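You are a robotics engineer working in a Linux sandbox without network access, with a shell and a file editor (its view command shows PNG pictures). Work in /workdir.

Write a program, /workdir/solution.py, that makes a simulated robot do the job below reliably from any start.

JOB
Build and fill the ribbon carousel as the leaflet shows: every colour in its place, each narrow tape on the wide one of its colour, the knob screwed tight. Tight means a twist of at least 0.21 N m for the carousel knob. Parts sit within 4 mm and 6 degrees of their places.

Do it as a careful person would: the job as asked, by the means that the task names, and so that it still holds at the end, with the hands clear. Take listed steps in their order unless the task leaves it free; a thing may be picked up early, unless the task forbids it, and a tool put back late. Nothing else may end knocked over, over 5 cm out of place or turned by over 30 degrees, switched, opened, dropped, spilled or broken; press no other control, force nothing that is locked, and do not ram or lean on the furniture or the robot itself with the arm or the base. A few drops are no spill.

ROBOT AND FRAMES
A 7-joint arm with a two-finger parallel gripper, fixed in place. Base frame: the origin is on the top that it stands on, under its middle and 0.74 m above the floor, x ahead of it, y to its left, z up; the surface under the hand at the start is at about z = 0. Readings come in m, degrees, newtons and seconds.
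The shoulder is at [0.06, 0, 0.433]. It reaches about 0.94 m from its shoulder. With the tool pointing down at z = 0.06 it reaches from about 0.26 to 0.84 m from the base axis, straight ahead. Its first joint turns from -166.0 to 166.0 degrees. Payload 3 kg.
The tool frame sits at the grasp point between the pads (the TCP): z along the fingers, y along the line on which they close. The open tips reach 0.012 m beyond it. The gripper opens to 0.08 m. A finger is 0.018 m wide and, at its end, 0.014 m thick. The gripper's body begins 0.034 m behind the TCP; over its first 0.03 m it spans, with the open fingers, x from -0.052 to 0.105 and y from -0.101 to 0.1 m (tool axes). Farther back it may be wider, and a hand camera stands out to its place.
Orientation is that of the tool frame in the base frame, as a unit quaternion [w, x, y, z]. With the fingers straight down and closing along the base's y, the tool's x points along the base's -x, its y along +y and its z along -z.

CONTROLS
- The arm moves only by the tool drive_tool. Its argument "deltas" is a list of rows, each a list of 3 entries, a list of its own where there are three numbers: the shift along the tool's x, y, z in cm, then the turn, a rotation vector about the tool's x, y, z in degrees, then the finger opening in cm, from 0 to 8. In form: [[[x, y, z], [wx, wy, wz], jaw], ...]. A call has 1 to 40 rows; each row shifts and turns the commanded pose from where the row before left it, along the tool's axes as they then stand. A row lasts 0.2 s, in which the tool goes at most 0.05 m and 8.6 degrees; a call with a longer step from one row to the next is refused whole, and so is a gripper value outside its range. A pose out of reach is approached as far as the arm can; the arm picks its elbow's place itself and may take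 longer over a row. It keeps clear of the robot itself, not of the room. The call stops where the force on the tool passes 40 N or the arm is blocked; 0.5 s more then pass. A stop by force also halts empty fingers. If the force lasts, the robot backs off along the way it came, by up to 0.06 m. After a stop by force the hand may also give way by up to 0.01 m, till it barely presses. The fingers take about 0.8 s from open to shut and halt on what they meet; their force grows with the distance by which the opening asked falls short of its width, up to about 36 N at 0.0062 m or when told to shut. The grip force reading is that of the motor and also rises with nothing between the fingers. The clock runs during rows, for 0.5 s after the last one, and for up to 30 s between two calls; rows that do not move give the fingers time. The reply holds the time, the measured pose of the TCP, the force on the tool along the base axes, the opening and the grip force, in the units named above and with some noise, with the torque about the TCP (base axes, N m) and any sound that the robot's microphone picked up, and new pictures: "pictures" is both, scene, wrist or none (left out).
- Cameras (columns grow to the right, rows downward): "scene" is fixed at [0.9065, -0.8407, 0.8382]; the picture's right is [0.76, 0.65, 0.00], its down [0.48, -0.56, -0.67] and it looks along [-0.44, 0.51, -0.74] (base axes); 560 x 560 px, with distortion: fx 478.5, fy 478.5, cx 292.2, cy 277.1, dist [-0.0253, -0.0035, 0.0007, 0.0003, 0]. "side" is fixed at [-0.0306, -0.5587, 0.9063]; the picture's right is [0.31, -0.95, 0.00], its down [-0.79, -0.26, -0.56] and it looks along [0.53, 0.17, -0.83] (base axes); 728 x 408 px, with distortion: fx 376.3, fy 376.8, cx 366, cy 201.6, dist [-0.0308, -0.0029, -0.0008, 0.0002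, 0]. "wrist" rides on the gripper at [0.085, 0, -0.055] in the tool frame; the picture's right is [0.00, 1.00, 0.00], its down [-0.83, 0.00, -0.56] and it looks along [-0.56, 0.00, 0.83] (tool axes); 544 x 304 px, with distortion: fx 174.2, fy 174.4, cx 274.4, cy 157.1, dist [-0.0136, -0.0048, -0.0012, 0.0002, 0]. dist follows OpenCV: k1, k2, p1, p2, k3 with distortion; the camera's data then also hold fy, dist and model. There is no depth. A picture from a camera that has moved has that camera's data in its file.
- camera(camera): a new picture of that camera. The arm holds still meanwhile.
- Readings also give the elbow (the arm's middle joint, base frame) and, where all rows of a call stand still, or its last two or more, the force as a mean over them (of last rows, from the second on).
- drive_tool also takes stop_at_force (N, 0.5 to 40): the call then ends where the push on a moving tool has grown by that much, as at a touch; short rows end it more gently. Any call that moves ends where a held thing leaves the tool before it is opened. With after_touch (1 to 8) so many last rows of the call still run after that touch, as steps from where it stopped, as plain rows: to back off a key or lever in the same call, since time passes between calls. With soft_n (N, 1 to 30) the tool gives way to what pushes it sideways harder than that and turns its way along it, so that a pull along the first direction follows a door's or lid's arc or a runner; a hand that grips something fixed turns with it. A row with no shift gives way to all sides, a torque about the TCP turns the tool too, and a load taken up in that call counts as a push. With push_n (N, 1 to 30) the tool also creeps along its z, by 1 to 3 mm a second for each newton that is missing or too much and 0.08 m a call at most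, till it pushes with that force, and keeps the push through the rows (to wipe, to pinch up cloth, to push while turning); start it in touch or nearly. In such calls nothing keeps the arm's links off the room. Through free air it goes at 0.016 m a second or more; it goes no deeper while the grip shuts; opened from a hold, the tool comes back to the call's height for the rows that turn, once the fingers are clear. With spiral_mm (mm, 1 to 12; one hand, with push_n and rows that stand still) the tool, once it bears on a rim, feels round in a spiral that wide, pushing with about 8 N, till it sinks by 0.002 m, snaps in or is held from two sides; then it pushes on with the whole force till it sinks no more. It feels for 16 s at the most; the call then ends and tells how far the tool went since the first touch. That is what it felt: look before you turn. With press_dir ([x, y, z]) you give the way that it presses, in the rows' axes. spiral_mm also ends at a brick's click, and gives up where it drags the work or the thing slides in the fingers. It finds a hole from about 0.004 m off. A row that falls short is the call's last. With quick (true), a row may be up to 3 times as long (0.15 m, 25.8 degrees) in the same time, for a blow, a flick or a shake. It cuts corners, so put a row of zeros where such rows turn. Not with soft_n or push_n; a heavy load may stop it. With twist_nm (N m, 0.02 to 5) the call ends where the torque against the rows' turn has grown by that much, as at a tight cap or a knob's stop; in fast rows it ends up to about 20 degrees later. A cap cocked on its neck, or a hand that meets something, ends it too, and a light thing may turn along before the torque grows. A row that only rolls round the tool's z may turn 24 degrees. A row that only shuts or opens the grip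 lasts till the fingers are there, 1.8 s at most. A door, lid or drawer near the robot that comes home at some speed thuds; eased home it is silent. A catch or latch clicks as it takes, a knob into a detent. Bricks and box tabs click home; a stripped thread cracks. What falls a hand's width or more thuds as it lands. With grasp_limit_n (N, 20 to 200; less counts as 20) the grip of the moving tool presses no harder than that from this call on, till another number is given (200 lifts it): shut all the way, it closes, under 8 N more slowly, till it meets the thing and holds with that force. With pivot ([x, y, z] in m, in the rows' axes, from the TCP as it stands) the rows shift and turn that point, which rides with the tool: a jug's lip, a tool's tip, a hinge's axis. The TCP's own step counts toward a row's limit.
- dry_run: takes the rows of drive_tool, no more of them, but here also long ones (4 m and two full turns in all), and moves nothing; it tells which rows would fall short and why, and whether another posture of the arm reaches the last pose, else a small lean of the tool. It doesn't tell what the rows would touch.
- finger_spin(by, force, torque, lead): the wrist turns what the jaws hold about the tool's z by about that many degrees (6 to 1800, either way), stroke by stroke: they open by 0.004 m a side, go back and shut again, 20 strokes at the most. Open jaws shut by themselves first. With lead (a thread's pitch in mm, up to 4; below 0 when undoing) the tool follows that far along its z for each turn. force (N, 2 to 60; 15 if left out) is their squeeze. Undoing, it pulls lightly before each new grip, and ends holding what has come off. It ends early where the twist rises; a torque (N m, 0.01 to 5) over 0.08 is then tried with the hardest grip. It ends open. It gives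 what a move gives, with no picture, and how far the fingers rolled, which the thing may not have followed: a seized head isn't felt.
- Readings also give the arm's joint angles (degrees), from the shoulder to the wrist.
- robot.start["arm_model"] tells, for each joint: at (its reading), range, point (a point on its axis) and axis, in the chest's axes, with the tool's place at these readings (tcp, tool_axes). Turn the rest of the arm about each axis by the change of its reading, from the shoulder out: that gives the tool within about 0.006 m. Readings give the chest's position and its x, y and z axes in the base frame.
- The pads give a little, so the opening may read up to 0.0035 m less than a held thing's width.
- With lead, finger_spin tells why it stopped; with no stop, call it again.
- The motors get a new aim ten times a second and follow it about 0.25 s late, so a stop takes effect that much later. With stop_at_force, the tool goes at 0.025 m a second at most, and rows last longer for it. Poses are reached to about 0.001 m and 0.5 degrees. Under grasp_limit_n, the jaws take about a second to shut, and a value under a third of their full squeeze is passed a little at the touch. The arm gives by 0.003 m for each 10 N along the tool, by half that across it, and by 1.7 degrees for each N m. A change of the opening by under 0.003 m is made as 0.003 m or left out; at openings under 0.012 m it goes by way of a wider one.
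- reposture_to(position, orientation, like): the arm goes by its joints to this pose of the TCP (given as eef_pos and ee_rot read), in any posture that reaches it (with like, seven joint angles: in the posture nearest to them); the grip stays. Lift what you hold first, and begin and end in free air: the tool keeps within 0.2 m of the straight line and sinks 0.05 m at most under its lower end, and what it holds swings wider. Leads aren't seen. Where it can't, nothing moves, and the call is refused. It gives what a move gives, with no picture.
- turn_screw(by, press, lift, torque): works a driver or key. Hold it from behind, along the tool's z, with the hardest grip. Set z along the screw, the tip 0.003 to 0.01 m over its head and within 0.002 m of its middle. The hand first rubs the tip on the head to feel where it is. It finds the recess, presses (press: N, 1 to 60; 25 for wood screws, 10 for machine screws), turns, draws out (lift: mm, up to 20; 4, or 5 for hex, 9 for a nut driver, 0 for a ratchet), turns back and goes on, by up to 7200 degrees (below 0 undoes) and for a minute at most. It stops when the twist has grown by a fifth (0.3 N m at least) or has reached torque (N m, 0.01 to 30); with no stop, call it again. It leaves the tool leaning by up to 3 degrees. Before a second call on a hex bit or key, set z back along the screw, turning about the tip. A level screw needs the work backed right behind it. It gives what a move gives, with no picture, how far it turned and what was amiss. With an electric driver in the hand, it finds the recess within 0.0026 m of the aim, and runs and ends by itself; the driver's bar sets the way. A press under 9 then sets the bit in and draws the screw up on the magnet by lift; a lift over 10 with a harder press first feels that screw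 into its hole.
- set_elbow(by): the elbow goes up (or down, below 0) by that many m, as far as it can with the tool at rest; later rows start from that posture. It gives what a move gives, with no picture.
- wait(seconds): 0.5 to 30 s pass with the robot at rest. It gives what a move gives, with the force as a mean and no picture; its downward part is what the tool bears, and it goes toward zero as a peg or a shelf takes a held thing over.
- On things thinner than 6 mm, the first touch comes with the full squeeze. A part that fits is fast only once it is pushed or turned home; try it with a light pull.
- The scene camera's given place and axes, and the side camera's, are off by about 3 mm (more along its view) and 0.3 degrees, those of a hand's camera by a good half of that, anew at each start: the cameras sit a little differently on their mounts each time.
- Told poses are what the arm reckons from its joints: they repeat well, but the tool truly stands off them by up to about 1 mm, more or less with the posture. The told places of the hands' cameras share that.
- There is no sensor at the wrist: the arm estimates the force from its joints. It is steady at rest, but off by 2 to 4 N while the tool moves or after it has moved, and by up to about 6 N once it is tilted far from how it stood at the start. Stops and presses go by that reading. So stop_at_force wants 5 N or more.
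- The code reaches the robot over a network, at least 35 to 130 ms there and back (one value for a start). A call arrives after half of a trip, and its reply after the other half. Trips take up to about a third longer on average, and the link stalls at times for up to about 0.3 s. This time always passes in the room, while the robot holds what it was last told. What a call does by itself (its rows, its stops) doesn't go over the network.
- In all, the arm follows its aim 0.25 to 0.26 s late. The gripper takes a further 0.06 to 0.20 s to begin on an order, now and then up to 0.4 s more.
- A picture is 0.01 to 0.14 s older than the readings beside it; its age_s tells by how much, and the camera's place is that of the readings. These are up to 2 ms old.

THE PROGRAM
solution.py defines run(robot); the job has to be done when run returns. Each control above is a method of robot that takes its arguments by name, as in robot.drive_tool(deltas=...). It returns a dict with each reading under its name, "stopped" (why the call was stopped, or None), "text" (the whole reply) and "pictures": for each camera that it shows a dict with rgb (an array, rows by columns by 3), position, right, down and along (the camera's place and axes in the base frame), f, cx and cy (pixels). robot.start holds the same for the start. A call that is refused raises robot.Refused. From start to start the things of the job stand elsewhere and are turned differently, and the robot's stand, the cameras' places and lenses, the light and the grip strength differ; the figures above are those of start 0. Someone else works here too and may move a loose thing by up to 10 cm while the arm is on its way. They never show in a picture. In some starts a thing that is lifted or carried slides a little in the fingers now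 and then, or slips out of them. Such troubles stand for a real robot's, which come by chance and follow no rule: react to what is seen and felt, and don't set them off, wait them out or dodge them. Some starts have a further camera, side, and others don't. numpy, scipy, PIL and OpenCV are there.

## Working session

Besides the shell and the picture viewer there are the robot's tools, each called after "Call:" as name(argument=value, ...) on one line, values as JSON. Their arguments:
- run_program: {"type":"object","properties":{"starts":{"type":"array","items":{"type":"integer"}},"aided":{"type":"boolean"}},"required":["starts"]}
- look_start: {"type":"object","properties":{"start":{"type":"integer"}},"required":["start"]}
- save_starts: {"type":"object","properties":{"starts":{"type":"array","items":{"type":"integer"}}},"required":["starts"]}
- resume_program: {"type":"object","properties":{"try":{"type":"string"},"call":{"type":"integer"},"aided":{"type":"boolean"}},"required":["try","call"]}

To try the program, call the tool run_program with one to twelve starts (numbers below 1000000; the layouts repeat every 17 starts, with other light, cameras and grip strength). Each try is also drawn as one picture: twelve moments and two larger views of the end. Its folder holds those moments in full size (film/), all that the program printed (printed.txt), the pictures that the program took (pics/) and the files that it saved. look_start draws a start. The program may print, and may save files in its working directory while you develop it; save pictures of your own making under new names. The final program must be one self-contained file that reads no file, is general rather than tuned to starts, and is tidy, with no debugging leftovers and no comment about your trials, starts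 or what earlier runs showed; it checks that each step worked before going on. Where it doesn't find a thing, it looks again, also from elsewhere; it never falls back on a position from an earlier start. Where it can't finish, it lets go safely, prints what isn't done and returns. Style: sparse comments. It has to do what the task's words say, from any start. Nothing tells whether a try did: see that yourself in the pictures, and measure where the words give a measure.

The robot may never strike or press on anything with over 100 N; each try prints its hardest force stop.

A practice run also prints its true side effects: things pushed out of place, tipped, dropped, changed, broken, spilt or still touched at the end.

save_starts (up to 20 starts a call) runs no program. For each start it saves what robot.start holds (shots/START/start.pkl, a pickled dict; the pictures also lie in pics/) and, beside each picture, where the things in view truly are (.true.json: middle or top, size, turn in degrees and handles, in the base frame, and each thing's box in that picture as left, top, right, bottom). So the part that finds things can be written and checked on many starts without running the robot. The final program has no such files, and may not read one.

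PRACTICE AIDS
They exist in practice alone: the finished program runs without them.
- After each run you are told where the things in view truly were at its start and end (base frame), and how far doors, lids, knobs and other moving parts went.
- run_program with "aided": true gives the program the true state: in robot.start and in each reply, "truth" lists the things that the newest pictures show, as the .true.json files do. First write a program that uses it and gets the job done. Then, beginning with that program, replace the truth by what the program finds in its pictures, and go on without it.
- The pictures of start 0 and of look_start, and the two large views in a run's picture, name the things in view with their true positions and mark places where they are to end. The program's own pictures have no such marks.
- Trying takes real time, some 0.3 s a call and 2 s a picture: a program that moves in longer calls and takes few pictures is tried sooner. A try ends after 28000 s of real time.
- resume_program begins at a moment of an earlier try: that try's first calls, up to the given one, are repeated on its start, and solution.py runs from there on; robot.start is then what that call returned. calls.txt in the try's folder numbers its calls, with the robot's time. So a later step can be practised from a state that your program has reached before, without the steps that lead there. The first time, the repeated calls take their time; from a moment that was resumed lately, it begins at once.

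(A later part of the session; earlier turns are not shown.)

```bash
cd /workdir && cat src/a_head.py src/b_see.py
```

```text
"""Builds and fills the ribbon carousel: dowels, spools, deck, tapes, sleeve and knob."""
import copy
import math
from collections import namedtuple
from functools import cached_property

import cv2
import numpy as np
from scipy.optimize import linear_sum_assignment
from scipy.sparse.csgraph import dijkstra
from scipy.spatial.transform import Rotation

MM = 0.001
X, Y, Z = np.eye(3)
MAT_TOP = 0.009


class Trouble(Exception):
    """A step did not work."""


# ---------------------------------------------------------------- geometry

def unit(v):
    return v / (np.linalg.norm(v, axis=-1, keepdims=True) + 1e-12)


def turn(vector):
    """Rotation matrix of a rotation vector in degrees."""
    return Rotation.from_rotvec(np.asarray(vector, float), degrees=True).as_matrix()


def rotvec(R):
    return Rotation.from_matrix(R).as_rotvec(degrees=True)


def angle(a, b):
    return math.degrees(math.acos(np.clip(unit(a) @ unit(b), -1, 1)))


def bearing(v):
    return math.degrees(math.atan2(v[1], v[0]))


def swing(a, b):
    """Shortest rotation that takes direction a to b."""
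    axis = np.cross(a, b)
    if np.linalg.norm(axis) < 1e-9:
        axis = np.cross(a, X if abs(a[0]) < 0.9 else Y)
    return turn(unit(axis) * angle(a, b))


def circle(radius, z, count, start=0.0):
    a = start + np.arange(count) * 2 * np.pi / count
    return np.c_[radius * np.cos(a), radius * np.sin(a), np.full(count, z)]


def lattice(*ranges):
    return np.stack(np.meshgrid(*ranges, indexing="ij"), -1).reshape(-1, len(ranges))


def span(half, step):
    n = int(half / step)
    return np.arange(-n, n + 1) * step


def ramp(value, low, high):
    return np.clip((value - low) / (high - low), 0, 1)


class Pose:
    def __init__(self, p=(0, 0, 0), R=np.eye(3)):
        self.p, self.R = np.array(p, float), np.array(R, float)

    def __call__(self, points):
        return np.asarray(points) @ self.R.T + self.p

    def __matmul__(self, other):
        return Pose(self(other.p), self.R @ other.R)

    def local(self, points):
        return (np.asarray(points) - self.p) @ self.R

    def inverse(self):
        return Pose(-self.p @ self.R, self.R.T)

    def shifted(self, by):
        return Pose(self.p + by, self.R)

    @property
    def axis(self):
        return self.R[:, 2]


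def alike(a, b, shift, spin):
    return np.linalg.norm(a.p - b.p) < shift and np.linalg.norm(rotvec(a.R @ b.R.T)) < spin


# ---------------------------------------------------------------- shapes

class Lathe:
    """A turned body, in mm: its outline as (radius, height) from the foot up."""

    def __init__(self, outline, bore=0.0, at=(0, 0), soft=(), marks=()):
        self.r, self.z = np.array(outline, float).T * MM
        self.bore, self.at = bore * MM, np.array([at[0], at[1], 0]) * MM
        self.soft = soft
        self.marks = [np.array(m, float) * MM for m in marks]
        if bore:
            self.marks += [np.array([0, 0, self.bore, z]) for z in self.z[[0, -1]]]

    def holds(self, points, margin):
        r = np.hypot(points[..., 0] - self.at[0], points[..., 1] - self.at[1])
        z = points[..., 2]
        solid = (r < np.interp(z, self.z, self.r) - margin) & (z > self.z[0] + margin) & (z < self.z[-1] - margin)
        return solid & (r > self.bore + margin) if self.bore else solid

    def distance(self, points):
        side = np.hypot(points[..., 0] - self.at[0], points[..., 1] - self.at[1]) - self.r.max()
        over = np.maximum(points[..., 2] - self.z[-1], self.z[0] - points[..., 2])
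        return np.hypot(np.maximum(side, 0), np.maximum(over, 0)) + np.minimum(np.maximum(side, over), 0)

    def skin(self):
        rings = [(np.interp(z, self.z, self.r), z) for z in np.linspace(*self.z[[0, -1]], 2 + int(np.ptp(self.z) / 0.008))]
        rings += [(r, self.z[-1]) for r in np.arange(self.r[-1] - 0.008, 0, -0.008)]
        return np.vstack([circle(r, z, int(np.clip(r / MM, 8, 72))) for r, z in rings]) + self.at

    def edges(self, eye, step):
        """Points and tangents of the rims and limbs that an eye at that place would see as lines."""
        eye = eye - self.at
        normals = np.c_[np.r_[0, np.diff(self.z), 0], np.r_[-1, -np.diff(self.r), 1]]
        points, tangents = [], []
        rings = [(0, 0, r, z) for r, z in zip(self.r, self.z)] + self.marks
        for i, (x, y, r, z) in enumerate(rings):
            out = circle(1, 0, int(np.clip(2 * np.pi * r / step, 10, 90)))
            ring = out * r + (x, y, z)
            if i in self.soft:
                facing = [((out * nr + Z * nz) * (eye - ring)).sum(1) for nr, nz in normals[i:i + 2]]
                keep = facing[0] * facing[1] < 0
                out, ring = out[keep], ring[keep]
            points.append(ring)
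            tangents.append(np.c_[-out[:, 1], out[:, 0], out[:, 2]])
        for r0, r1, z0, z1 in zip(self.r, self.r[1:], self.z, self.z[1:]):
            cos = (r0 + (r1 - r0) / max(z1 - z0, 1e-6) * (eye[2] - z0)) / (math.hypot(*eye[:2]) + 1e-9)
            if z1 - z0 < 0.5 * MM or abs(cos) >= 1:
                continue
            count = max(1, round((z1 - z0) / step))
            for a in math.atan2(eye[1], eye[0]) + np.array([1, -1]) * math.acos(cos):
                out = np.array([math.cos(a), math.sin(a), 0])
                along = out * (r1 - r0) + Z * (z1 - z0)
                points.append(out * r0 + Z * z0 + np.outer((np.arange(count) + 0.5) / count, along))
                tangents.append(np.tile(unit(along), (count, 1)))
        return np.vstack(points) + self.at, np.vstack(tangents)


class Block:
    """A box between two corners, in mm."""

    def __init__(self, low, high):
        self.low, self.high = np.array(low) * MM, np.array(high) * MM
        self.levels = [self.high[2]] + [self.low[2]] * (high[2] - low[2] > 10)

    def holds(self, points, margin):
        return ((points > self.low + margin) & (points < self.high - margin)).all(-1)

    def distance(self, points):
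        out = np.maximum(self.low - points, points - self.high)
        return np.linalg.norm(np.maximum(out, 0), axis=-1) + np.minimum(out.max(-1), 0)

    def skin(self):
        step = max(0.006, (self.high - self.low).max() / 32)
        xs, ys = (np.linspace(a, b, 2 + int((b - a) / step)) for a, b in zip(self.low[:2], self.high[:2]))
        return lattice(xs, ys, self.high[2:])

    def edges(self, eye, step):
        points, tangents = [], []
        for k in (0, 1):
            ranges = [(self.low[0], self.high[0]), (self.low[1], self.high[1]), self.levels]
            ranges[k] = np.arange(self.low[k] + step / 2, self.high[k], 2 * step)
            points.append(lattice(*ranges))
            tangents.append(np.tile(np.eye(3)[k], (len(points[-1]), 1)))
        return np.vstack(points), np.vstack(tangents)


class Shape:
    """Bodies about the foot of an upright axis; they are painted outside the radius `plain` (mm)."""

    def __init__(self, bodies, radius, height, plain=0.0):
        self.bodies = bodies
        self.radius, self.height, self.plain = radius * MM, height * MM, plain * MM
        self.middle = Z * self.height / 2
        self.size = math.hypot(self.radius, self.height / 2)

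    def holds(self, points, margin=0.0):
        return np.any([body.holds(points, margin) for body in self.bodies], axis=0)

    def distance(self, points):
        return np.min([body.distance(points) for body in self.bodies], axis=0)

    @cached_property
    def skin(self):
        return np.vstack([body.skin() for body in self.bodies])

    def edges(self, eye, step):
        parts = [body.edges(eye, step) for body in self.bodies]
        return np.vstack([p for p, _ in parts]), np.vstack([t for _, t in parts])

    def resting(self, place, R, floor):
        """The pose, turned by R, whose middle is over `place` and which touches the floor."""
        cos = R[2, 2]
        sin = math.sqrt(max(0.0, 1 - cos * cos))
        lathe = self.bodies[0]
        lowest = (lathe.z * cos - lathe.r * sin).min() if isinstance(lathe, Lathe) else 0.0
        middle = R @ self.middle
        return Pose([place[0] - middle[0], place[1] - middle[1], floor - lowest], R)


HOLES = circle(62, 0, 4)[:, :2]
PEGS = circle(54, 0, 4, np.pi / 4)[:, :2]
RACK_HOLES = [(x, 0) for x in (-67.5, -22.5, 22.5, 67.5)]

DISC = Lathe([(92.5, 9), (92.5, 21)], soft=(0,), marks=[(x, y, 4.25, 21) for x, y in HOLES])
BASE = Shape([DISC, Lathe([(12, 21), (12, 53)]), Lathe([(4, 53), (4, 132), (2.4, 135)], soft=(1,))], 92.5, 135)
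DECK = Shape([Lathe([(80, 0), (80, 5.5)], soft=(0,), marks=[(x, y, 5.5, 5.5) for x, y in HOLES]),
              Lathe([(10.9, 5.5), (10.9, 35)], bore=4.5)]
             + [Lathe([(14.4, 5.5), (14.4, 47.3), (12, 50.9)], at=at, soft=(1,)) for at in PEGS], 80, 51)
DOWEL = Shape([Lathe([(3.6, 0), (4.2, 3), (4.8, 18), (4.8, 55.5), (3.2, 58)], soft=(1, 2, 3))], 5, 58)
SPOOL = Shape([Lathe([(26, 0), (26, 26)], bore=5.5, marks=[(0, 0, 14.2, 0), (0, 0, 14.2, 26)])], 26, 26, plain=14.2)
WIDE = Shape([Lathe([(22, 0), (22, 25)], bore=15)], 22, 25, plain=17)
NARROW = Shape([Lathe([(22, 0), (22, 15)], bore=15)], 22, 15, plain=17)
SLEEVE = Shape([Lathe([(11, 0), (11, 33.8)], bore=4.4)], 11, 33.8, plain=5)
KNOB = Shape([Lathe([(9, 0), (9, 15.2), (13.6, 15.3), (15.6, 19), (15.6, 30.6), (12.5, 33.2), (6.2, 35)],
                    soft=range(1, 7))], 15.6, 35)
RACK = Shape([Block((-80, -13, 0), (80, 13, 16))], 81, 16)
MAT = Shape([Block((-380, -225, -9), (380, 105, 0))], 440, 0)


# ---------------------------------------------------------------- seeing

# hue, its tolerance, least saturation
PAINTS = {"red": (348, 16, 0.38), "orange": (27, 12, 0.5), "teal": (182, 18, 0.28), "purple": (268, 24, 0.25),
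          "pink": (333, 18, 0.26), "yellow": (50, 11, 0.4), "green": (136, 26, 0.24), "blue": (211, 16, 0.28),
          "wood": (31, 10, 0.38)}
OPPONENT = np.float32([[1 / 3, 0.8, 0.4], [1 / 3, -0.8, 0.4], [1 / 3, 0, -0.8]])
RAY_STEPS = np.r_[1.2, 2.4, 4:40:2.5, 40:150:5] * MM

Hand = namedtuple("Hand", "pose opening")


def in_fingers(points, opening):
    x, y, z = np.abs(points[..., 0]), np.abs(points[..., 1]) - opening / 2, points[..., 2]
    back = np.maximum(-z - 0.006, 0)
    finger = (x < 0.0115) & (z < 0.0135) & (y > 0.3 * back) & (y < 0.0155 + 0.5 * back)
    return finger | ((z < -0.033) & (x < 0.024) & (np.abs(points[..., 1]) < 0.105))


class View:
    """A picture with its camera, and the maps that are drawn from it."""

    def __init__(self, picture, hand=None):
        self.rgb = np.asarray(picture["rgb"])[..., :3].astype(np.float32)
        u, _, v = np.linalg.svd(np.array([picture["right"], picture["down"], picture["along"]], float))
        self.told = self.camera = Pose(picture["position"], (u @ v).T)
        self.f = np.array([picture["f"], picture.get("fy", picture["f"])])
        self.centre = np.array([picture["cx"], picture["cy"]])
        self.dist = np.array(picture.get("dist", np.zeros(5)), float)
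        self.hand, self.gain, self.maps = hand, np.ones(3, np.float32), {}
        self.colour = cv2.GaussianBlur(self.rgb, (0, 0), 0.7) @ OPPONENT

    def correct(self, mount, gain):
        self.camera, self.gain, self.maps = self.told @ mount, np.float32(gain), {}
        return self

    def project(self, points):
        local = self.camera.local(points)
        depth = np.maximum(local[..., 2], 1e-3)
        x, y = np.clip(local[..., 0] / depth, -2, 2), np.clip(local[..., 1] / depth, -2, 2)
        k1, k2, p1, p2 = self.dist[:4]
        r2 = x * x + y * y
        bend = 1 + k1 * r2 + k2 * r2 * r2
        return np.stack([x * bend + 2 * p1 * x * y + p2 * (r2 + 2 * x * x),
                         y * bend + p1 * (r2 + 2 * y * y) + 2 * p2 * x * y], -1) * self.f + self.centre

    def frames(self, pixels, border=2):
        height, width = self.rgb.shape[:2]
        return ((pixels > border) & (pixels < (width - 1 - border, height - 1 - border))).all(-1)

    def pixel_size(self, point):
        return max(self.camera.local(point)[2], 0.02) / self.f[0]

    @staticmethod
    def read(image, pixels):
        shape = pixels.shape[:-1]
        if not pixels.size:
            return np.zeros(shape + image.shape[2:], np.float32)
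        grid = np.float32(pixels).reshape(-1, shape[-1], 2)
        rows = [cv2.remap(image, grid[i:i + 30000], None, cv2.INTER_LINEAR) for i in range(0, len(grid), 30000)]
        return np.concatenate(rows).reshape(shape + image.shape[2:])

    def lines(self, blur):
        """Strength and doubled direction of the colour edges."""
        if blur not in self.maps:
            gx, gy = (cv2.Sobel(self.colour, cv2.CV_32F, dx, 1 - dx, scale=1 / 8) for dx in (1, 0))
            xx, yy, xy = (gx * gx).sum(2), (gy * gy).sum(2), (gx * gy).sum(2)
            floor = (0.035 * (cv2.GaussianBlur(self.colour[..., 0], (0, 0), 3) + 30)) ** 2
            field = np.dstack([xx - yy, 2 * xy]) / (xx + yy + floor)[..., None]
            self.maps[blur] = cv2.GaussianBlur(field, (0, 0), blur) if blur else field
        return self.maps[blur]

    def paint(self, name):
        """How well each pixel goes with a paint, from 0 to 1."""
        if name not in self.maps:
            if "hsv" not in self.maps:
                balanced = cv2.GaussianBlur(self.rgb, (0, 0), 0.8) * self.gain / 255
                self.maps["hsv"] = cv2.split(cv2.cvtColor(balanced, cv2.COLOR_RGB2HSV))
            hue, saturation, value = self.maps["hsv"]

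            def off(middle):
                return np.abs((hue - middle + 180) % 360 - 180)

            if name in PAINTS:
                middle, width, least = PAINTS[name]
                match = ramp(off(middle), 1.6 * width, 0.8 * width) * ramp(saturation, least - 0.08, least + 0.06)
            else:
                around = cv2.medianBlur(np.uint8(np.clip(value * 200, 0, 255)), 51) / np.float32(200) + 0.02
                if name == "white":
                    match = ramp(saturation, 0.35, 0.2) * ramp(value / around, 0.7, 1.2)
                else:
                    match = ramp(off(22), 30, 18) * ramp(saturation, 0.3, 0.46) * ramp(value / around, 1.15, 0.85)
            self.maps[name] = np.float32(match)
        return self.maps[name]

    def clutter(self):
        """How far edges of all directions meet around each pixel."""
        field = self.lines(0)
        return 4 * (cv2.GaussianBlur(np.linalg.norm(field, axis=2), (0, 0), 3) - np.linalg.norm(self.lines(3), axis=2))

    def uncovered(self, things):
        """1 for pixels that show neither one of the things nor a finger, else 0."""
        mask = np.ones(self.rgb.shape[:2], np.float32)
        hulls = [pose(body.skin()) for shape, pose in things for body in shape.bodies]
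        if self.hand:
            outline = lattice((-0.011, 0.011), self.hand.opening / 2 + np.array([0, 0.018]), (-0.04, 0.013))
            hulls += [self.hand.pose(outline * (1, side, 1)) for side in (1, -1)]
        for points in hulls:
            points = points[self.camera.local(points)[:, 2] > 0.02]
            if len(points) > 2:
                cv2.fillConvexPoly(mask, cv2.convexHull(np.int32(self.project(points).round())), 0.0)
        return cv2.erode(mask, np.ones((5, 5), np.uint8))

    def hidden(self, points, things, margin=0.4 * MM):
        """Which points lie behind the hand or one of the things, given as (shape, pose)."""
        rays = points[:, None] + unit(self.camera.p - points)[:, None] * RAY_STEPS[:, None]
        behind = np.zeros(len(points), bool)
        for shape, pose in things:
            if np.linalg.norm(rays[:, ::4] - pose(shape.middle), axis=-1).min(initial=1) < shape.size + 0.02:
                behind |= shape.holds(pose.local(rays), margin).any(1)
        if self.hand:
            near = self.camera.p + unit(points - self.camera.p)[:, None] * np.arange(0.05, 0.13, 0.004)[:, None]
            ahead = np.arange(0.05, 0.13, 0.004) < np.linalg.norm(points - self.camera.p, axis=1)[:, None] - 0.002
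            behind |= (in_fingers(self.hand.pose.local(near), self.hand.opening) & ahead).any(1)
        return behind

    def outline(self, shape, pose, others=(), spacing=2.5):
        """The shape's visible edge points (its own axes), their pixels and their normals in the picture."""
        step = spacing * self.pixel_size(pose(shape.middle))
        points, tangents = shape.edges(pose.local(self.camera.p), step)
        world = pose(points)
        pixels = self.project(world)
        keep = self.frames(pixels) & ~self.hidden(world, [(shape, pose), *others])
        along = unit(self.project(world + 1e-4 * tangents @ pose.R.T) - pixels)
        return points[keep], pixels[keep], np.c_[-along[keep, 1], along[keep, 0]]

    def patches(self, shape, pose, others=()):
        """Pixels that should bear the shape's paint, and pixels in and around it that should not."""
        middle = pose(shape.middle)
        frame = swing(Z, unit(middle - self.camera.p))
        across = np.abs(pose.axis @ frame[:, :2])
        if across.max() > 0.3:
            frame = frame @ turn(Z * bearing(pose.axis @ frame[:, :2]))
        sin = min(1.0, np.linalg.norm(across))
        halo = 0.25 * shape.radius + 2 * self.pixel_size(middle)
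        half = (shape.height / 2 * sin + shape.radius * math.sqrt(1 - sin * sin) + halo, shape.radius + halo)
        spots = middle + lattice(np.linspace(-1, 1, 15) * half[0], np.linspace(-1, 1, 14) * half[1]) @ frame[:, :2].T
        rays = spots[:, None] + unit(spots - self.camera.p)[:, None] * np.linspace(-1, 1, 36)[:, None] * shape.size
        solid = shape.holds(pose.local(rays))
        hit = solid.any(1)
        first = np.where(hit[:, None], rays[np.arange(len(rays)), solid.argmax(1)], spots)
        painted = hit & (np.hypot(*pose.local(first)[:, :2].T) >= shape.plain)
        pixels = self.project(spots)
        keep = self.frames(pixels) & ~self.hidden(first, others)
        bare = pixels[keep & ~painted]
        if shape is SLEEVE and abs(pose.axis @ frame[:, 2]) > 0.5:
            mouth = middle - pose.axis * np.sign(pose.axis @ frame[:, 2]) * shape.height / 2
            bare = np.vstack([bare, np.tile(self.project(mouth), (len(bare), 1))])
        return pixels[keep & painted], bare, (keep & hit).sum() / max(hit.sum(), 1)

    def match(self, shape, paint, pose, shifts=np.zeros((1, 3)), others=(), blur=0):
        """How well edges and paint bear out the pose under each small shift, and how much of it is in sight."""
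        _, pixels, normals = self.outline(shape, pose, others, 3.0 if blur else 2.0)
        on, off, share = self.patches(shape, pose, others) if paint else (pixels, None, 1.0)
        if len(pixels) < 8 or not len(on):
            return np.zeros(len(shifts)), 0.0
        middle = pose(shape.middle)
        moves = (self.project(middle + shifts) - self.project(middle))[:, None]
        doubled = np.c_[normals[:, 0] ** 2 - normals[:, 1] ** 2, 2 * normals[:, 0] * normals[:, 1]]
        score = (self.read(self.lines(blur), pixels + moves) * doubled).sum(2).mean(1)
        if paint:
            tint = self.read(self.paint(paint), on + moves).mean(1)
            if len(off):
                tint -= self.read(self.paint(paint), off + moves).mean(1)
            score = (score + tint) / 2
        return score, share

    def nearest_edges(self, pixels, normals, reach):
        """Offsets along the normals to the best edge within reach, and weights."""
        steps = np.arange(-reach - 1, reach + 1.01, 0.5)
        line = pixels[:, None] + steps[:, None] * normals[:, None]
        side = np.c_[-normals[:, 1], normals[:, 0]][:, None] * 0.7
        profile = (self.read(self.colour, line + side) + self.read(self.colour, line - side)) / 2
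        slope = np.linalg.norm(profile[:, 2:] - profile[:, :-2], axis=2) / (profile[..., 0].mean(1)[:, None] + 30)
        peak = (slope[:, 1:-1] >= slope[:, 2:]) & (slope[:, 1:-1] >= slope[:, :-2])
        best = (np.sqrt(slope[:, 1:-1]) * peak * np.exp(-0.5 * (steps[2:-2] / reach) ** 2)).argmax(1)
        row = np.arange(len(best))
        a, b, c = (slope[row, best + i] for i in range(3))
        offset = steps[best + 2] + np.clip(0.25 * (a - c) / np.minimum(a - 2 * b + c, -1e-9), -0.3, 0.3)
        return offset, ramp(b, 0.01, 0.08) * peak[row, best]


Slack = namedtuple("Slack", "shift turn frame", defaults=[np.eye(3)])
UPRIGHT = Slack((20, 20, 0.6), (0.2, 0.2, 5))
TILTED = Slack((20, 20, 1), (4, 4, 4))
LOOSE = Slack((20, 20, 4), (12, 12, 12))
FAINT, CLEAR, FAIR, GOOD = 0.25, 0.35, 0.45, 0.55


def adjust(shape, posed, x, views, others, reaches):
    """Draws an outline onto the edges in the views. `posed(x, view)` is its pose; x is in units of its doubt."""
    basis = np.eye(len(x))
    for reach in reaches:
        rows, errors, weights = [], [], []
        for view in views:
            points, pixels, normals = view.outline(shape, posed(x, view), others)
            if len(points) >= 6:
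                offset, weight = view.nearest_edges(pixels, normals, reach)
                nudged = [view.project(posed(x + 1e-3 * e, view)(points)) for e in basis]
                rows.append(((np.array(nudged) - pixels) * normals).sum(2).T / 1e-3)
                errors.append(offset)
                weights.append(weight)
        if not rows:
            break
        J, error, weight = np.vstack(rows), np.concatenate(errors), np.concatenate(weights)
        step = np.zeros(len(x))
        for softness in (1, 0.5, 0.3, 0.3):
            w = weight / (1 + ((error - J @ step) / (softness * reach)) ** 2)
            step = np.linalg.solve(J.T @ (J * w[:, None]) + basis, J.T @ (w * error) - x)
        x = x + step
    return x


def fit(shape, pose, views, slack, others=(), reaches=(3, 2, 1.5, 1.5), prior=None):
    """The pose near the given one that the views bear out best; the slack is in mm and degrees."""
    prior = prior or pose
    scale = np.r_[np.array(slack.shift) * MM, slack.turn]
    pivot = prior(shape.middle)

    def posed(x, _=None):
        R = turn(slack.frame @ (x * scale)[3:]) @ prior.R
        return Pose(pivot + slack.frame @ (x * scale)[:3] - R @ shape.middle, R)

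    x = np.r_[(pose(shape.middle) - pivot) @ slack.frame, rotvec(pose.R @ prior.R.T) @ slack.frame] / scale
    return posed(adjust(shape, posed, x, views, others, reaches))


def calibrate(shape, pose, views):
    """How the wrist camera sits off its told place, and the true pose of an upright shape seen from several sides."""
    def mount(x):
        return Pose(x[:3] * 2 * MM, turn(x[3:6] * 0.3))

    def placed(x):
        return Pose(pose.p + x[6:9] * (20, 20, 0.1) * MM, turn(Z * x[9] * 5) @ pose.R)

    def posed(x, view):
        return view.told @ mount(x).inverse() @ view.told.inverse() @ placed(x)

    x = adjust(shape, posed, np.zeros(10), views, (), (5, 4, 3, 2, 1.5, 1.5))
    return mount(x), placed(x)


def rate(shape, paint, pose, views, others=()):
    """Mean match over the views, or None where too little of the shape is in sight."""
    scores, shares = zip(*(view.match(shape, paint, pose, others=others) for view in views))
    if max(shares) < 0.35:
        return None
    return float(np.average([s[0] for s in scores], weights=np.square(shares)))


def scan(shape, paint, poses, views, half, step, others=()):
    """Best level shift of each pose within a square; gives (score, pose), the best first."""
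    shifts = lattice(span(half, step), span(half, step), [0.0])
    found = []
    for pose in poses:
        total, weight = np.zeros(len(shifts)), 0.0
        for view in views:
            if view.frames(view.project(pose(shape.middle)), -10):
                score, share = view.match(shape, paint, pose, shifts, others, blur=1.0)
                total, weight = total + score * share, weight + share
        if weight > 0.25:
            found.append((total.max() / max(weight, 0.6), pose.shifted(shifts[total.argmax()])))
    return sorted(found, key=lambda item: -item[0])
```

```bash
cd /workdir && cat src/c_world.py
```

```text
# ---------------------------------------------------------------- the kit

class Part:
    """A loose part: `seat` is its foot in the carousel base's axes (mm), `grip` the height it is taken at,
    `entry` how far over its seat it first meets its pin or hole."""

    def __init__(self, name, shape, paint, seat, grip, entry, width=None):
        self.name, self.shape, self.paint = name, shape, paint
        self.seat, self.grip, self.entry = np.array(seat) * MM, grip * MM, entry * MM
        self.width = width * MM if width else 2 * shape.radius
        self.jaw = self.width + 0.014
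        self.pose = self.last = None
        self.racked, self.mounted, self.tight = shape is DOWEL, False, shape is not KNOB

    @property
    def reversible(self):
        return self.shape in (SPOOL, WIDE, NARROW, SLEEVE)


def leaflet_parts():
    """The leaflet's steps in order. Seen from its reader, x runs to the right and y away."""
    spools = dict(zip(("red", "purple", "orange", "teal"), HOLES))
    tapes = dict(zip(("pink", "blue", "yellow", "green"), PEGS))
    return ([Part(f"dowel {i + 1}", DOWEL, "wood", (*at, 6), 45, 15) for i, at in enumerate(HOLES)]
            + [Part(f"{c} spool", SPOOL, c, (*spools[c], 21), 15, 43) for c in ("teal", "orange", "purple", "red")]
            + [Part("deck", DECK, "wood", (0, 0, 53.6), 27, 81.5, width=22)]
            + [Part(f"{name} {c} tape", shape, c, (*tapes[c], z), grip, 104.6 - z)
               for name, shape, z, grip in (("wide", WIDE, 59.5, 16), ("narrow", NARROW, 84.5, 14.2))
               for c in ("green", "yellow", "blue", "pink")]
            + [Part("sleeve", SLEEVE, "white", (0, 0, 89), 24, 46),
               Part("knob", KNOB, "brown", (0, 0, 123), 24.5, 12)])


def joined(pieces, like):
    """One shape from (shape, offset) pairs."""
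    bodies = []
    for shape, offset in pieces:
        for body in map(copy.copy, shape.bodies):
            if isinstance(body, Lathe):
                body.at, body.z = body.at + (*offset[:2], 0), body.z + offset[2]
                body.marks = [mark + (0, 0, 0, offset[2]) for mark in body.marks]
            bodies.append(body)
    return Shape(bodies, like.radius / MM, like.height / MM)


LEAFLET = Shape([Block((-210, -297, -6), (210, 0, 0))], 370, 0)
LEAFLET_INK = [(x, y) for x in (-150, -50, 50, 150) for y in (-78, -168)] + [(-100, -245), (100, -250)]
LABEL = Block((-362, -215, 0), (-252, -190, 40))
STAND = Shape([Block((-200, -150, 0), (152, 250, 102)), Lathe([(85, 100), (85, 330)], at=(60, 0))], 320, 330)


def upright(shape, place, floor, heading=0.0):
    return shape.resting(place, turn(Z * heading), floor)


def level(pose):
    """The pose laid flat on the mat."""
    return Pose((*pose.p[:2], MAT_TOP), turn(Z * bearing(pose.R[:, 0])))


def best(found, otherwise=None):
    """The (score, pose) with the highest score."""
    return max(found, key=lambda item: item[0], default=(0.0, otherwise))


def peaks(image, count, spacing):
    top = (image >= cv2.dilate(image, np.ones((spacing, spacing), np.uint8))) & (image > 0.02)
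    rows, columns = np.nonzero(top)
    order = np.argsort(-image[rows, columns])[:count]
    return list(zip(rows[order], columns[order]))


class Bench:
    """What is believed to stand where."""

    def __init__(self):
        self.parts = leaflet_parts()
        self.base = self.mat = self.rack = self.leaflet = None
        self.blanks = []

    def find_base(self, view):
        """Finds the white disc together with the mat around it."""
        disc = Shape([Lathe([(92.5, 9), (92.5, 21)], soft=(0,))], 92.5, 21)
        tiles = [upright(disc, place, MAT_TOP) for place in lattice(span(0.9, 0.08), span(0.9, 0.08))
                 if 0.2 < np.linalg.norm(place) < 0.9]
        found = []
        for _, pose in scan(disc, None, tiles, [view], 0.042, 0.003)[:4]:
            pose = fit(disc, pose, [view], UPRIGHT)
            mats = [Pose(pose.p, turn(Z * heading)) for heading in range(0, 360, 2)]
            score, mat = scan(MAT, None, mats, [view], 0.03, 0.005)[0]
            mat = fit(MAT, mat, [view], UPRIGHT, reaches=(5, 3, 2, 2))
            found.append((min(rate(disc, None, pose, [view]) or 0, 2 * score), pose, mat))
        score, pose, mat = max(found, key=lambda item: item[0], default=(0, None, None))
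        if score > 0.3:
            self.mat, self.base = level(mat), level(Pose(pose.p, mat.R))
        return score > 0.3

    def find_leaflet(self, views):
        """Finds the leaflet by its pictures; it leans back behind the mat."""
        lean = turn(X * 63)
        ink = np.c_[np.array(LEAFLET_INK) * MM, np.zeros(len(LEAFLET_INK))]
        blots = (ink[:, None] + circle(0.012, 0, 6)).reshape(-1, 3)
        paper = (ink[:, None] + X * np.array([[-0.043], [0.043]])).reshape(-1, 3)
        shifts = lattice(span(0.2, 0.005), 0.17 + span(0.06, 0.004), [-MAT_TOP]) @ self.mat.R.T + self.mat.p
        found = []
        for view in views:
            light = np.log(cv2.GaussianBlur(view.rgb.min(2), (0, 0), 1.5) + 10)
            dark = np.minimum(cv2.morphologyEx(light, cv2.MORPH_BLACKHAT, np.ones((41, 41), np.uint8)), 0.6)
            for heading in range(-15, 16, 2):
                R = self.mat.R @ turn(Z * heading) @ lean
                tops = shifts + R @ Y * 0.297
                on, off = (view.read(dark, view.project(tops[:, None] + points @ R.T)).mean(1)
                           for points in (blots, paper))
                found.append(((on - off).max(), Pose(tops[(on - off).argmax()], R)))
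        self.leaflet = best(found)[1]

    def white_balance(self, views):
        spots = self.base(np.vstack([circle(r, 0.021, 16, 0.2) for r in (0.045, 0.08)]))
        colours = np.vstack([view.read(view.rgb, view.project(spots)[None])[0] for view in views])
        colours = colours[(colours.max(1) < 252) & (colours.mean(1) > 60)]
        if len(colours) < 6:
            return np.ones(3)
        return np.median(colours.mean(1, keepdims=True) / colours * (1.01, 1.0, 0.98), axis=0)

    def overhang(self, points):
        """How far points lie outside the mat (below 0: inside)."""
        mat, local = MAT.bodies[0], self.mat.local(points)[..., :2]
        return np.maximum(mat.low[:2] - local, local - mat.high[:2]).max(-1)

    def stances(self, shape, place, lying=False):
        """The ways in which a shape can rest about a place."""
        beyond = self.overhang(place)
        out = unit(self.overhang(place + 1e-4 * np.eye(3)) - beyond)
        floors = [z for z, fits in ((MAT_TOP, beyond < 0.012), (0.0, beyond > -0.008)) if fits]
        if np.linalg.norm(place[:2] - self.base.p[:2]) < BASE.radius + 0.01:
            floors = [self.base.p[2] + z for z in (0.021, 0.0595)]
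        if lying:
            sides = [turn(Z * heading) @ turn(Y * (104 if shape is KNOB else 90))
                     for heading in range(0, 360 if shape in (KNOB, DOWEL) else 180, 15)]
            return [shape.resting(place, R, z) for z in floors for R in sides]
        headings = range(0, 90, 8) if shape is DECK else [0]
        poses = [upright(shape, place, z, heading) for z in floors for heading in headings]
        if 0.02 < shape.radius < 0.03 and -0.012 < beyond < shape.radius + 0.005:
            poses.append(shape.resting(place, turn(np.cross(Z, out) * 18), 0.0))
        return poses

    def spots(self, shape, paint, views, count, near=None, lying=False):
        """Free places on the table where the views show a blob of the paint, about the shape's size."""
        step = 0.004
        xs, ys = span(0.6, step), np.arange(-0.264, 0.36, step)
        height = 0.004 if shape is DECK else shape.radius if lying else 0.6 * shape.height
        grid = self.mat(lattice(xs, ys, [height])).reshape(len(xs), len(ys), 3)
        size = min(max(shape.radius, 0.008), 0.05) / step
        things = self.things() + [(LEAFLET, self.leaflet), (STAND, Pose())]
        total, weights = 0.0, 0.5
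        for view in views:
            pixels, free = view.project(grid), view.uncovered(things)
            tint = view.read(view.paint(paint) * free, pixels)
            tint = cv2.GaussianBlur(tint, (0, 0), 0.6 * size, borderType=cv2.BORDER_CONSTANT)
            flanks = [np.roll(tint, k, (0, 1)) + np.roll(tint, -k, (0, 1))
                      for k in np.int32(np.round(circle(2.2 * size, 0, 12)[:6, :2]))]
            blobs = tint - np.max(flanks, axis=0) / 2
            if shape.radius < 0.018:
                blobs = np.maximum(blobs, 0) + 0.3 * cv2.GaussianBlur(view.read(view.clutter() * free, pixels), (0, 0), size)
            weight = view.read(free, pixels) * np.minimum(view.f[0] / 500 / np.linalg.norm(grid - view.camera.p, axis=2), 2)
            total, weights = total + weight * blobs, weights + weight
        blobs = np.float32(total / weights)
        if near is not None:
            blobs[np.linalg.norm(grid[..., :2] - near[:2], axis=-1) > 0.15] = 0
        return [grid[i] for i in peaks(blobs, count, 2 * int(size) + 3)]

    def sighting(self, shape, paint, views, stances, half=0.014, slack=None):
        """The best pose that comes of fitting some stances to the nearest views, with its score."""
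        middle = stances[0](shape.middle)
        others = [thing for thing in self.things() if np.linalg.norm(thing[1].p - middle) < 0.25]
        views = [view for view in views if view.hand and view.frames(view.project(middle), -5)]
        views = sorted(views, key=lambda view: np.linalg.norm(view.camera.p - middle))[:3]
        found = []
        for _, pose in scan(shape, paint, stances, views, half, max(0.002, half / 15), others)[:2]:
            pose = fit(shape, pose, views, slack or (UPRIGHT if pose.axis[2] > 0.999 else TILTED), others, (2.5, 1.5, 1.5))
            found.append(((rate(shape, paint, pose, views, others) or 0.0) * self.trust(shape, pose), pose))
        return best(found, stances[0])

    def trust(self, shape, pose):
        """Less than 1 at places that have proved empty, and where the mat's white label may pass for the sleeve."""
        middle = pose(shape.middle)
        trust = 0.6 ** sum(np.linalg.norm(middle - place) < 0.02 for other, place in self.blanks if other is shape)
        if shape is SLEEVE and LABEL.distance(self.mat.local(middle)) < 0.008:
            trust *= 0.75 if abs(pose.axis[2]) > 0.6 else 0.4
        return trust

    def sightings(self, shape, paint, views, count, near=None, toppled=False):
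        return [self.sighting(shape, paint, views, self.stances(shape, place, lying), 0.03 if shape is DECK else 0.014)
                for lying in ((False, True) if toppled and shape is not DECK else (False,))
                for place in self.spots(shape, paint, views, count, near, lying)]

    def find_rack(self, views, near=None):
        """Finds the rack with the dowels that still stand in it; it is tried first where it was."""
        dowels = [(part, np.array([*at, 0]) * MM) for part, at in zip(self.parts, RACK_HOLES) if part.racked]
        shape = joined([(RACK, (0, 0, 0))] + [(DOWEL, at) for _, at in dowels], RACK)
        before, self.rack = self.rack, None
        for part, _ in dowels:
            part.pose = None
        score, pose = self.sighting(shape, "wood", views, [before]) if before else (0.0, None)
        if score < CLEAR:
            headings = bearing((before or self.mat).R[:, 0]) + span(31, 6)
            score, pose = best([self.sighting(shape, "wood", views, [upright(shape, place, MAT_TOP, h) for h in headings], 0.04)
                                for place in self.spots(RACK, "wood", views, 3, near)])
        debug("  rack", score, before and pose and (pose.p - before.p) * 1000)
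        if score > CLEAR:
            self.rack = level(pose)
            for part, at in dowels:
                part.pose = self.rack @ Pose(at)

    def refit(self, part, views, half=0.016):
        """Fits a part near where it is believed to be; its place is forgotten if it isn't there."""
        if part.racked:
            return self.find_rack(views, part.pose.p)
        before, part.pose, part.last = part.pose, None, part.pose(part.shape.middle)
        score, pose = self.sighting(part.shape, part.paint, views, [before], half, UPRIGHT)
        for lying in (False, True) * (part.shape is not DECK):
            if score < GOOD or not lying:
                stances = self.stances(part.shape, part.last, lying)
                score, pose = best([(score, pose), self.sighting(part.shape, part.paint, views, stances, half + 0.004 * lying)])
        debug("  spot", part.name, score, (pose.p - before.p) * 1000, pose.p, angle(pose.axis, Z))
        if score > CLEAR:
            part.pose = pose

    def review(self, target, views):
        """Checks the neighbours of a part, lest one of them has been moved into the fingers' way."""
        for part in self.parts:
            if part is target or not part.pose or part.racked or np.linalg.norm(part.pose.p - target.pose.p) > 0.16:
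                continue
            score, share = views[0].match(part.shape, part.paint, part.pose, others=self.things(part))
            if share > 0.8 and score[0] < FAINT:
                self.refit(part, views)
                if part.pose is None:
                    self.share_out([part], views, FAIR, part.last)

    def tell_twins(self, part, views):
        """If the tape in sight is the other one of its colour, the two trade places."""
        twin = next((p for p in self.parts if p.paint == part.paint and p is not part and not p.mounted), None)
        if part.shape in (WIDE, NARROW) and twin:
            before, part.pose = part.pose, None
            lying = abs(before.axis[2]) < 0.6
            own, other = (self.sighting(p.shape, p.paint, views, self.stances(p.shape, before(part.shape.middle), lying))
                          for p in (part, twin))
            debug("  twins", own[0], other[0])
            part.pose, twin.pose = (twin.pose, other[1]) if other[0] > own[0] + 0.03 else (before, twin.pose)

    def share_out(self, parts, views, least, near=None, toppled=False):
        """Gives the things seen to the parts that they resemble most."""
        places, table = [], {}
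        for i, part in enumerate(parts):
            count = 8 if part.shape.radius < 0.018 else 3
            for score, pose in self.sightings(part.shape, part.paint, views, count, near, toppled):
                middle = pose(part.shape.middle)[:2]
                j = next((j for j, at in enumerate(places) if np.linalg.norm(at - middle) < 0.025), len(places))
                if j == len(places):
                    places.append(middle)
                table[i, j] = best([table.get((i, j), (0.0, None)), (score, pose)])
        scores = np.zeros((len(parts), len(places)))
        for key, (score, _) in table.items():
            scores[key] = score
        for i, j in zip(*linear_sum_assignment(-np.where(scores > least, scores, 0))):
            if scores[i, j] < 0.6: debug("stock", parts[i].name, np.sort(scores[i])[::-1][:3].round(2), scores[i, j])
            if scores[i, j] > least:
                parts[i].pose = table[i, j][1]

    def take_stock(self, views):
        """Looks for all things whose places aren't known, the big ones first."""
        missing = [part for part in self.parts if not (part.mounted or part.pose or part.racked)]
        for shapes in ([DECK], [SPOOL, WIDE, NARROW], [RACK], [KNOB, SLEEVE]):
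            if RACK in shapes and self.rack is None:
                self.find_rack(views)
            self.share_out([part for part in missing if part.shape in shapes], views, FAINT, toppled=KNOB in shapes)

    def seat(self, part):
        return Pose(self.base(part.seat), self.base.R)

    def on_pin(self, part, view):
        """Fits a part on its seat or, if it isn't clearly there, anywhere up its pin."""
        others, found = self.things(fixed=True), []
        for lift in np.arange(0, part.entry + 0.005, 0.003 if part.shape is KNOB else 0.006):
            pose = fit(part.shape, self.seat(part).shifted(Z * lift), [view], Slack((0.5, 0.5, 1), (0.5, 0.5, 0.5)), others)
            found.append((rate(part.shape, part.paint, pose, [view], others) or 0.0, pose))
            if found[0][0] > GOOD and part.shape is not KNOB:
                break
        return best(found)

    def carousel(self):
        return joined([(BASE, (0, 0, 0))] + [(part.shape, part.seat) for part in self.parts if part.mounted], BASE)

    def things(self, without=None, fixed=False):
        """The carousel, the rack and, unless only the fixed are asked for, the loose parts, as (shape, pose)."""
        things = [(self.carousel(), self.base)] + ([(RACK, self.rack)] if self.rack else [])
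        loose = [part for part in self.parts if part.pose and not part.mounted and part is not without]
        return things + ([] if fixed else [(part.shape, part.pose) for part in loose])

    def cloud(self, without=None, near=None):
        """Points on the outside of all things but one part."""
        things = self.things(without) + [(LEAFLET, self.leaflet), (STAND, Pose())]
        points = np.vstack([pose(shape.skin) for shape, pose in things])
        return points if near is None else points[np.linalg.norm(points - near, axis=1) < 0.36]
```

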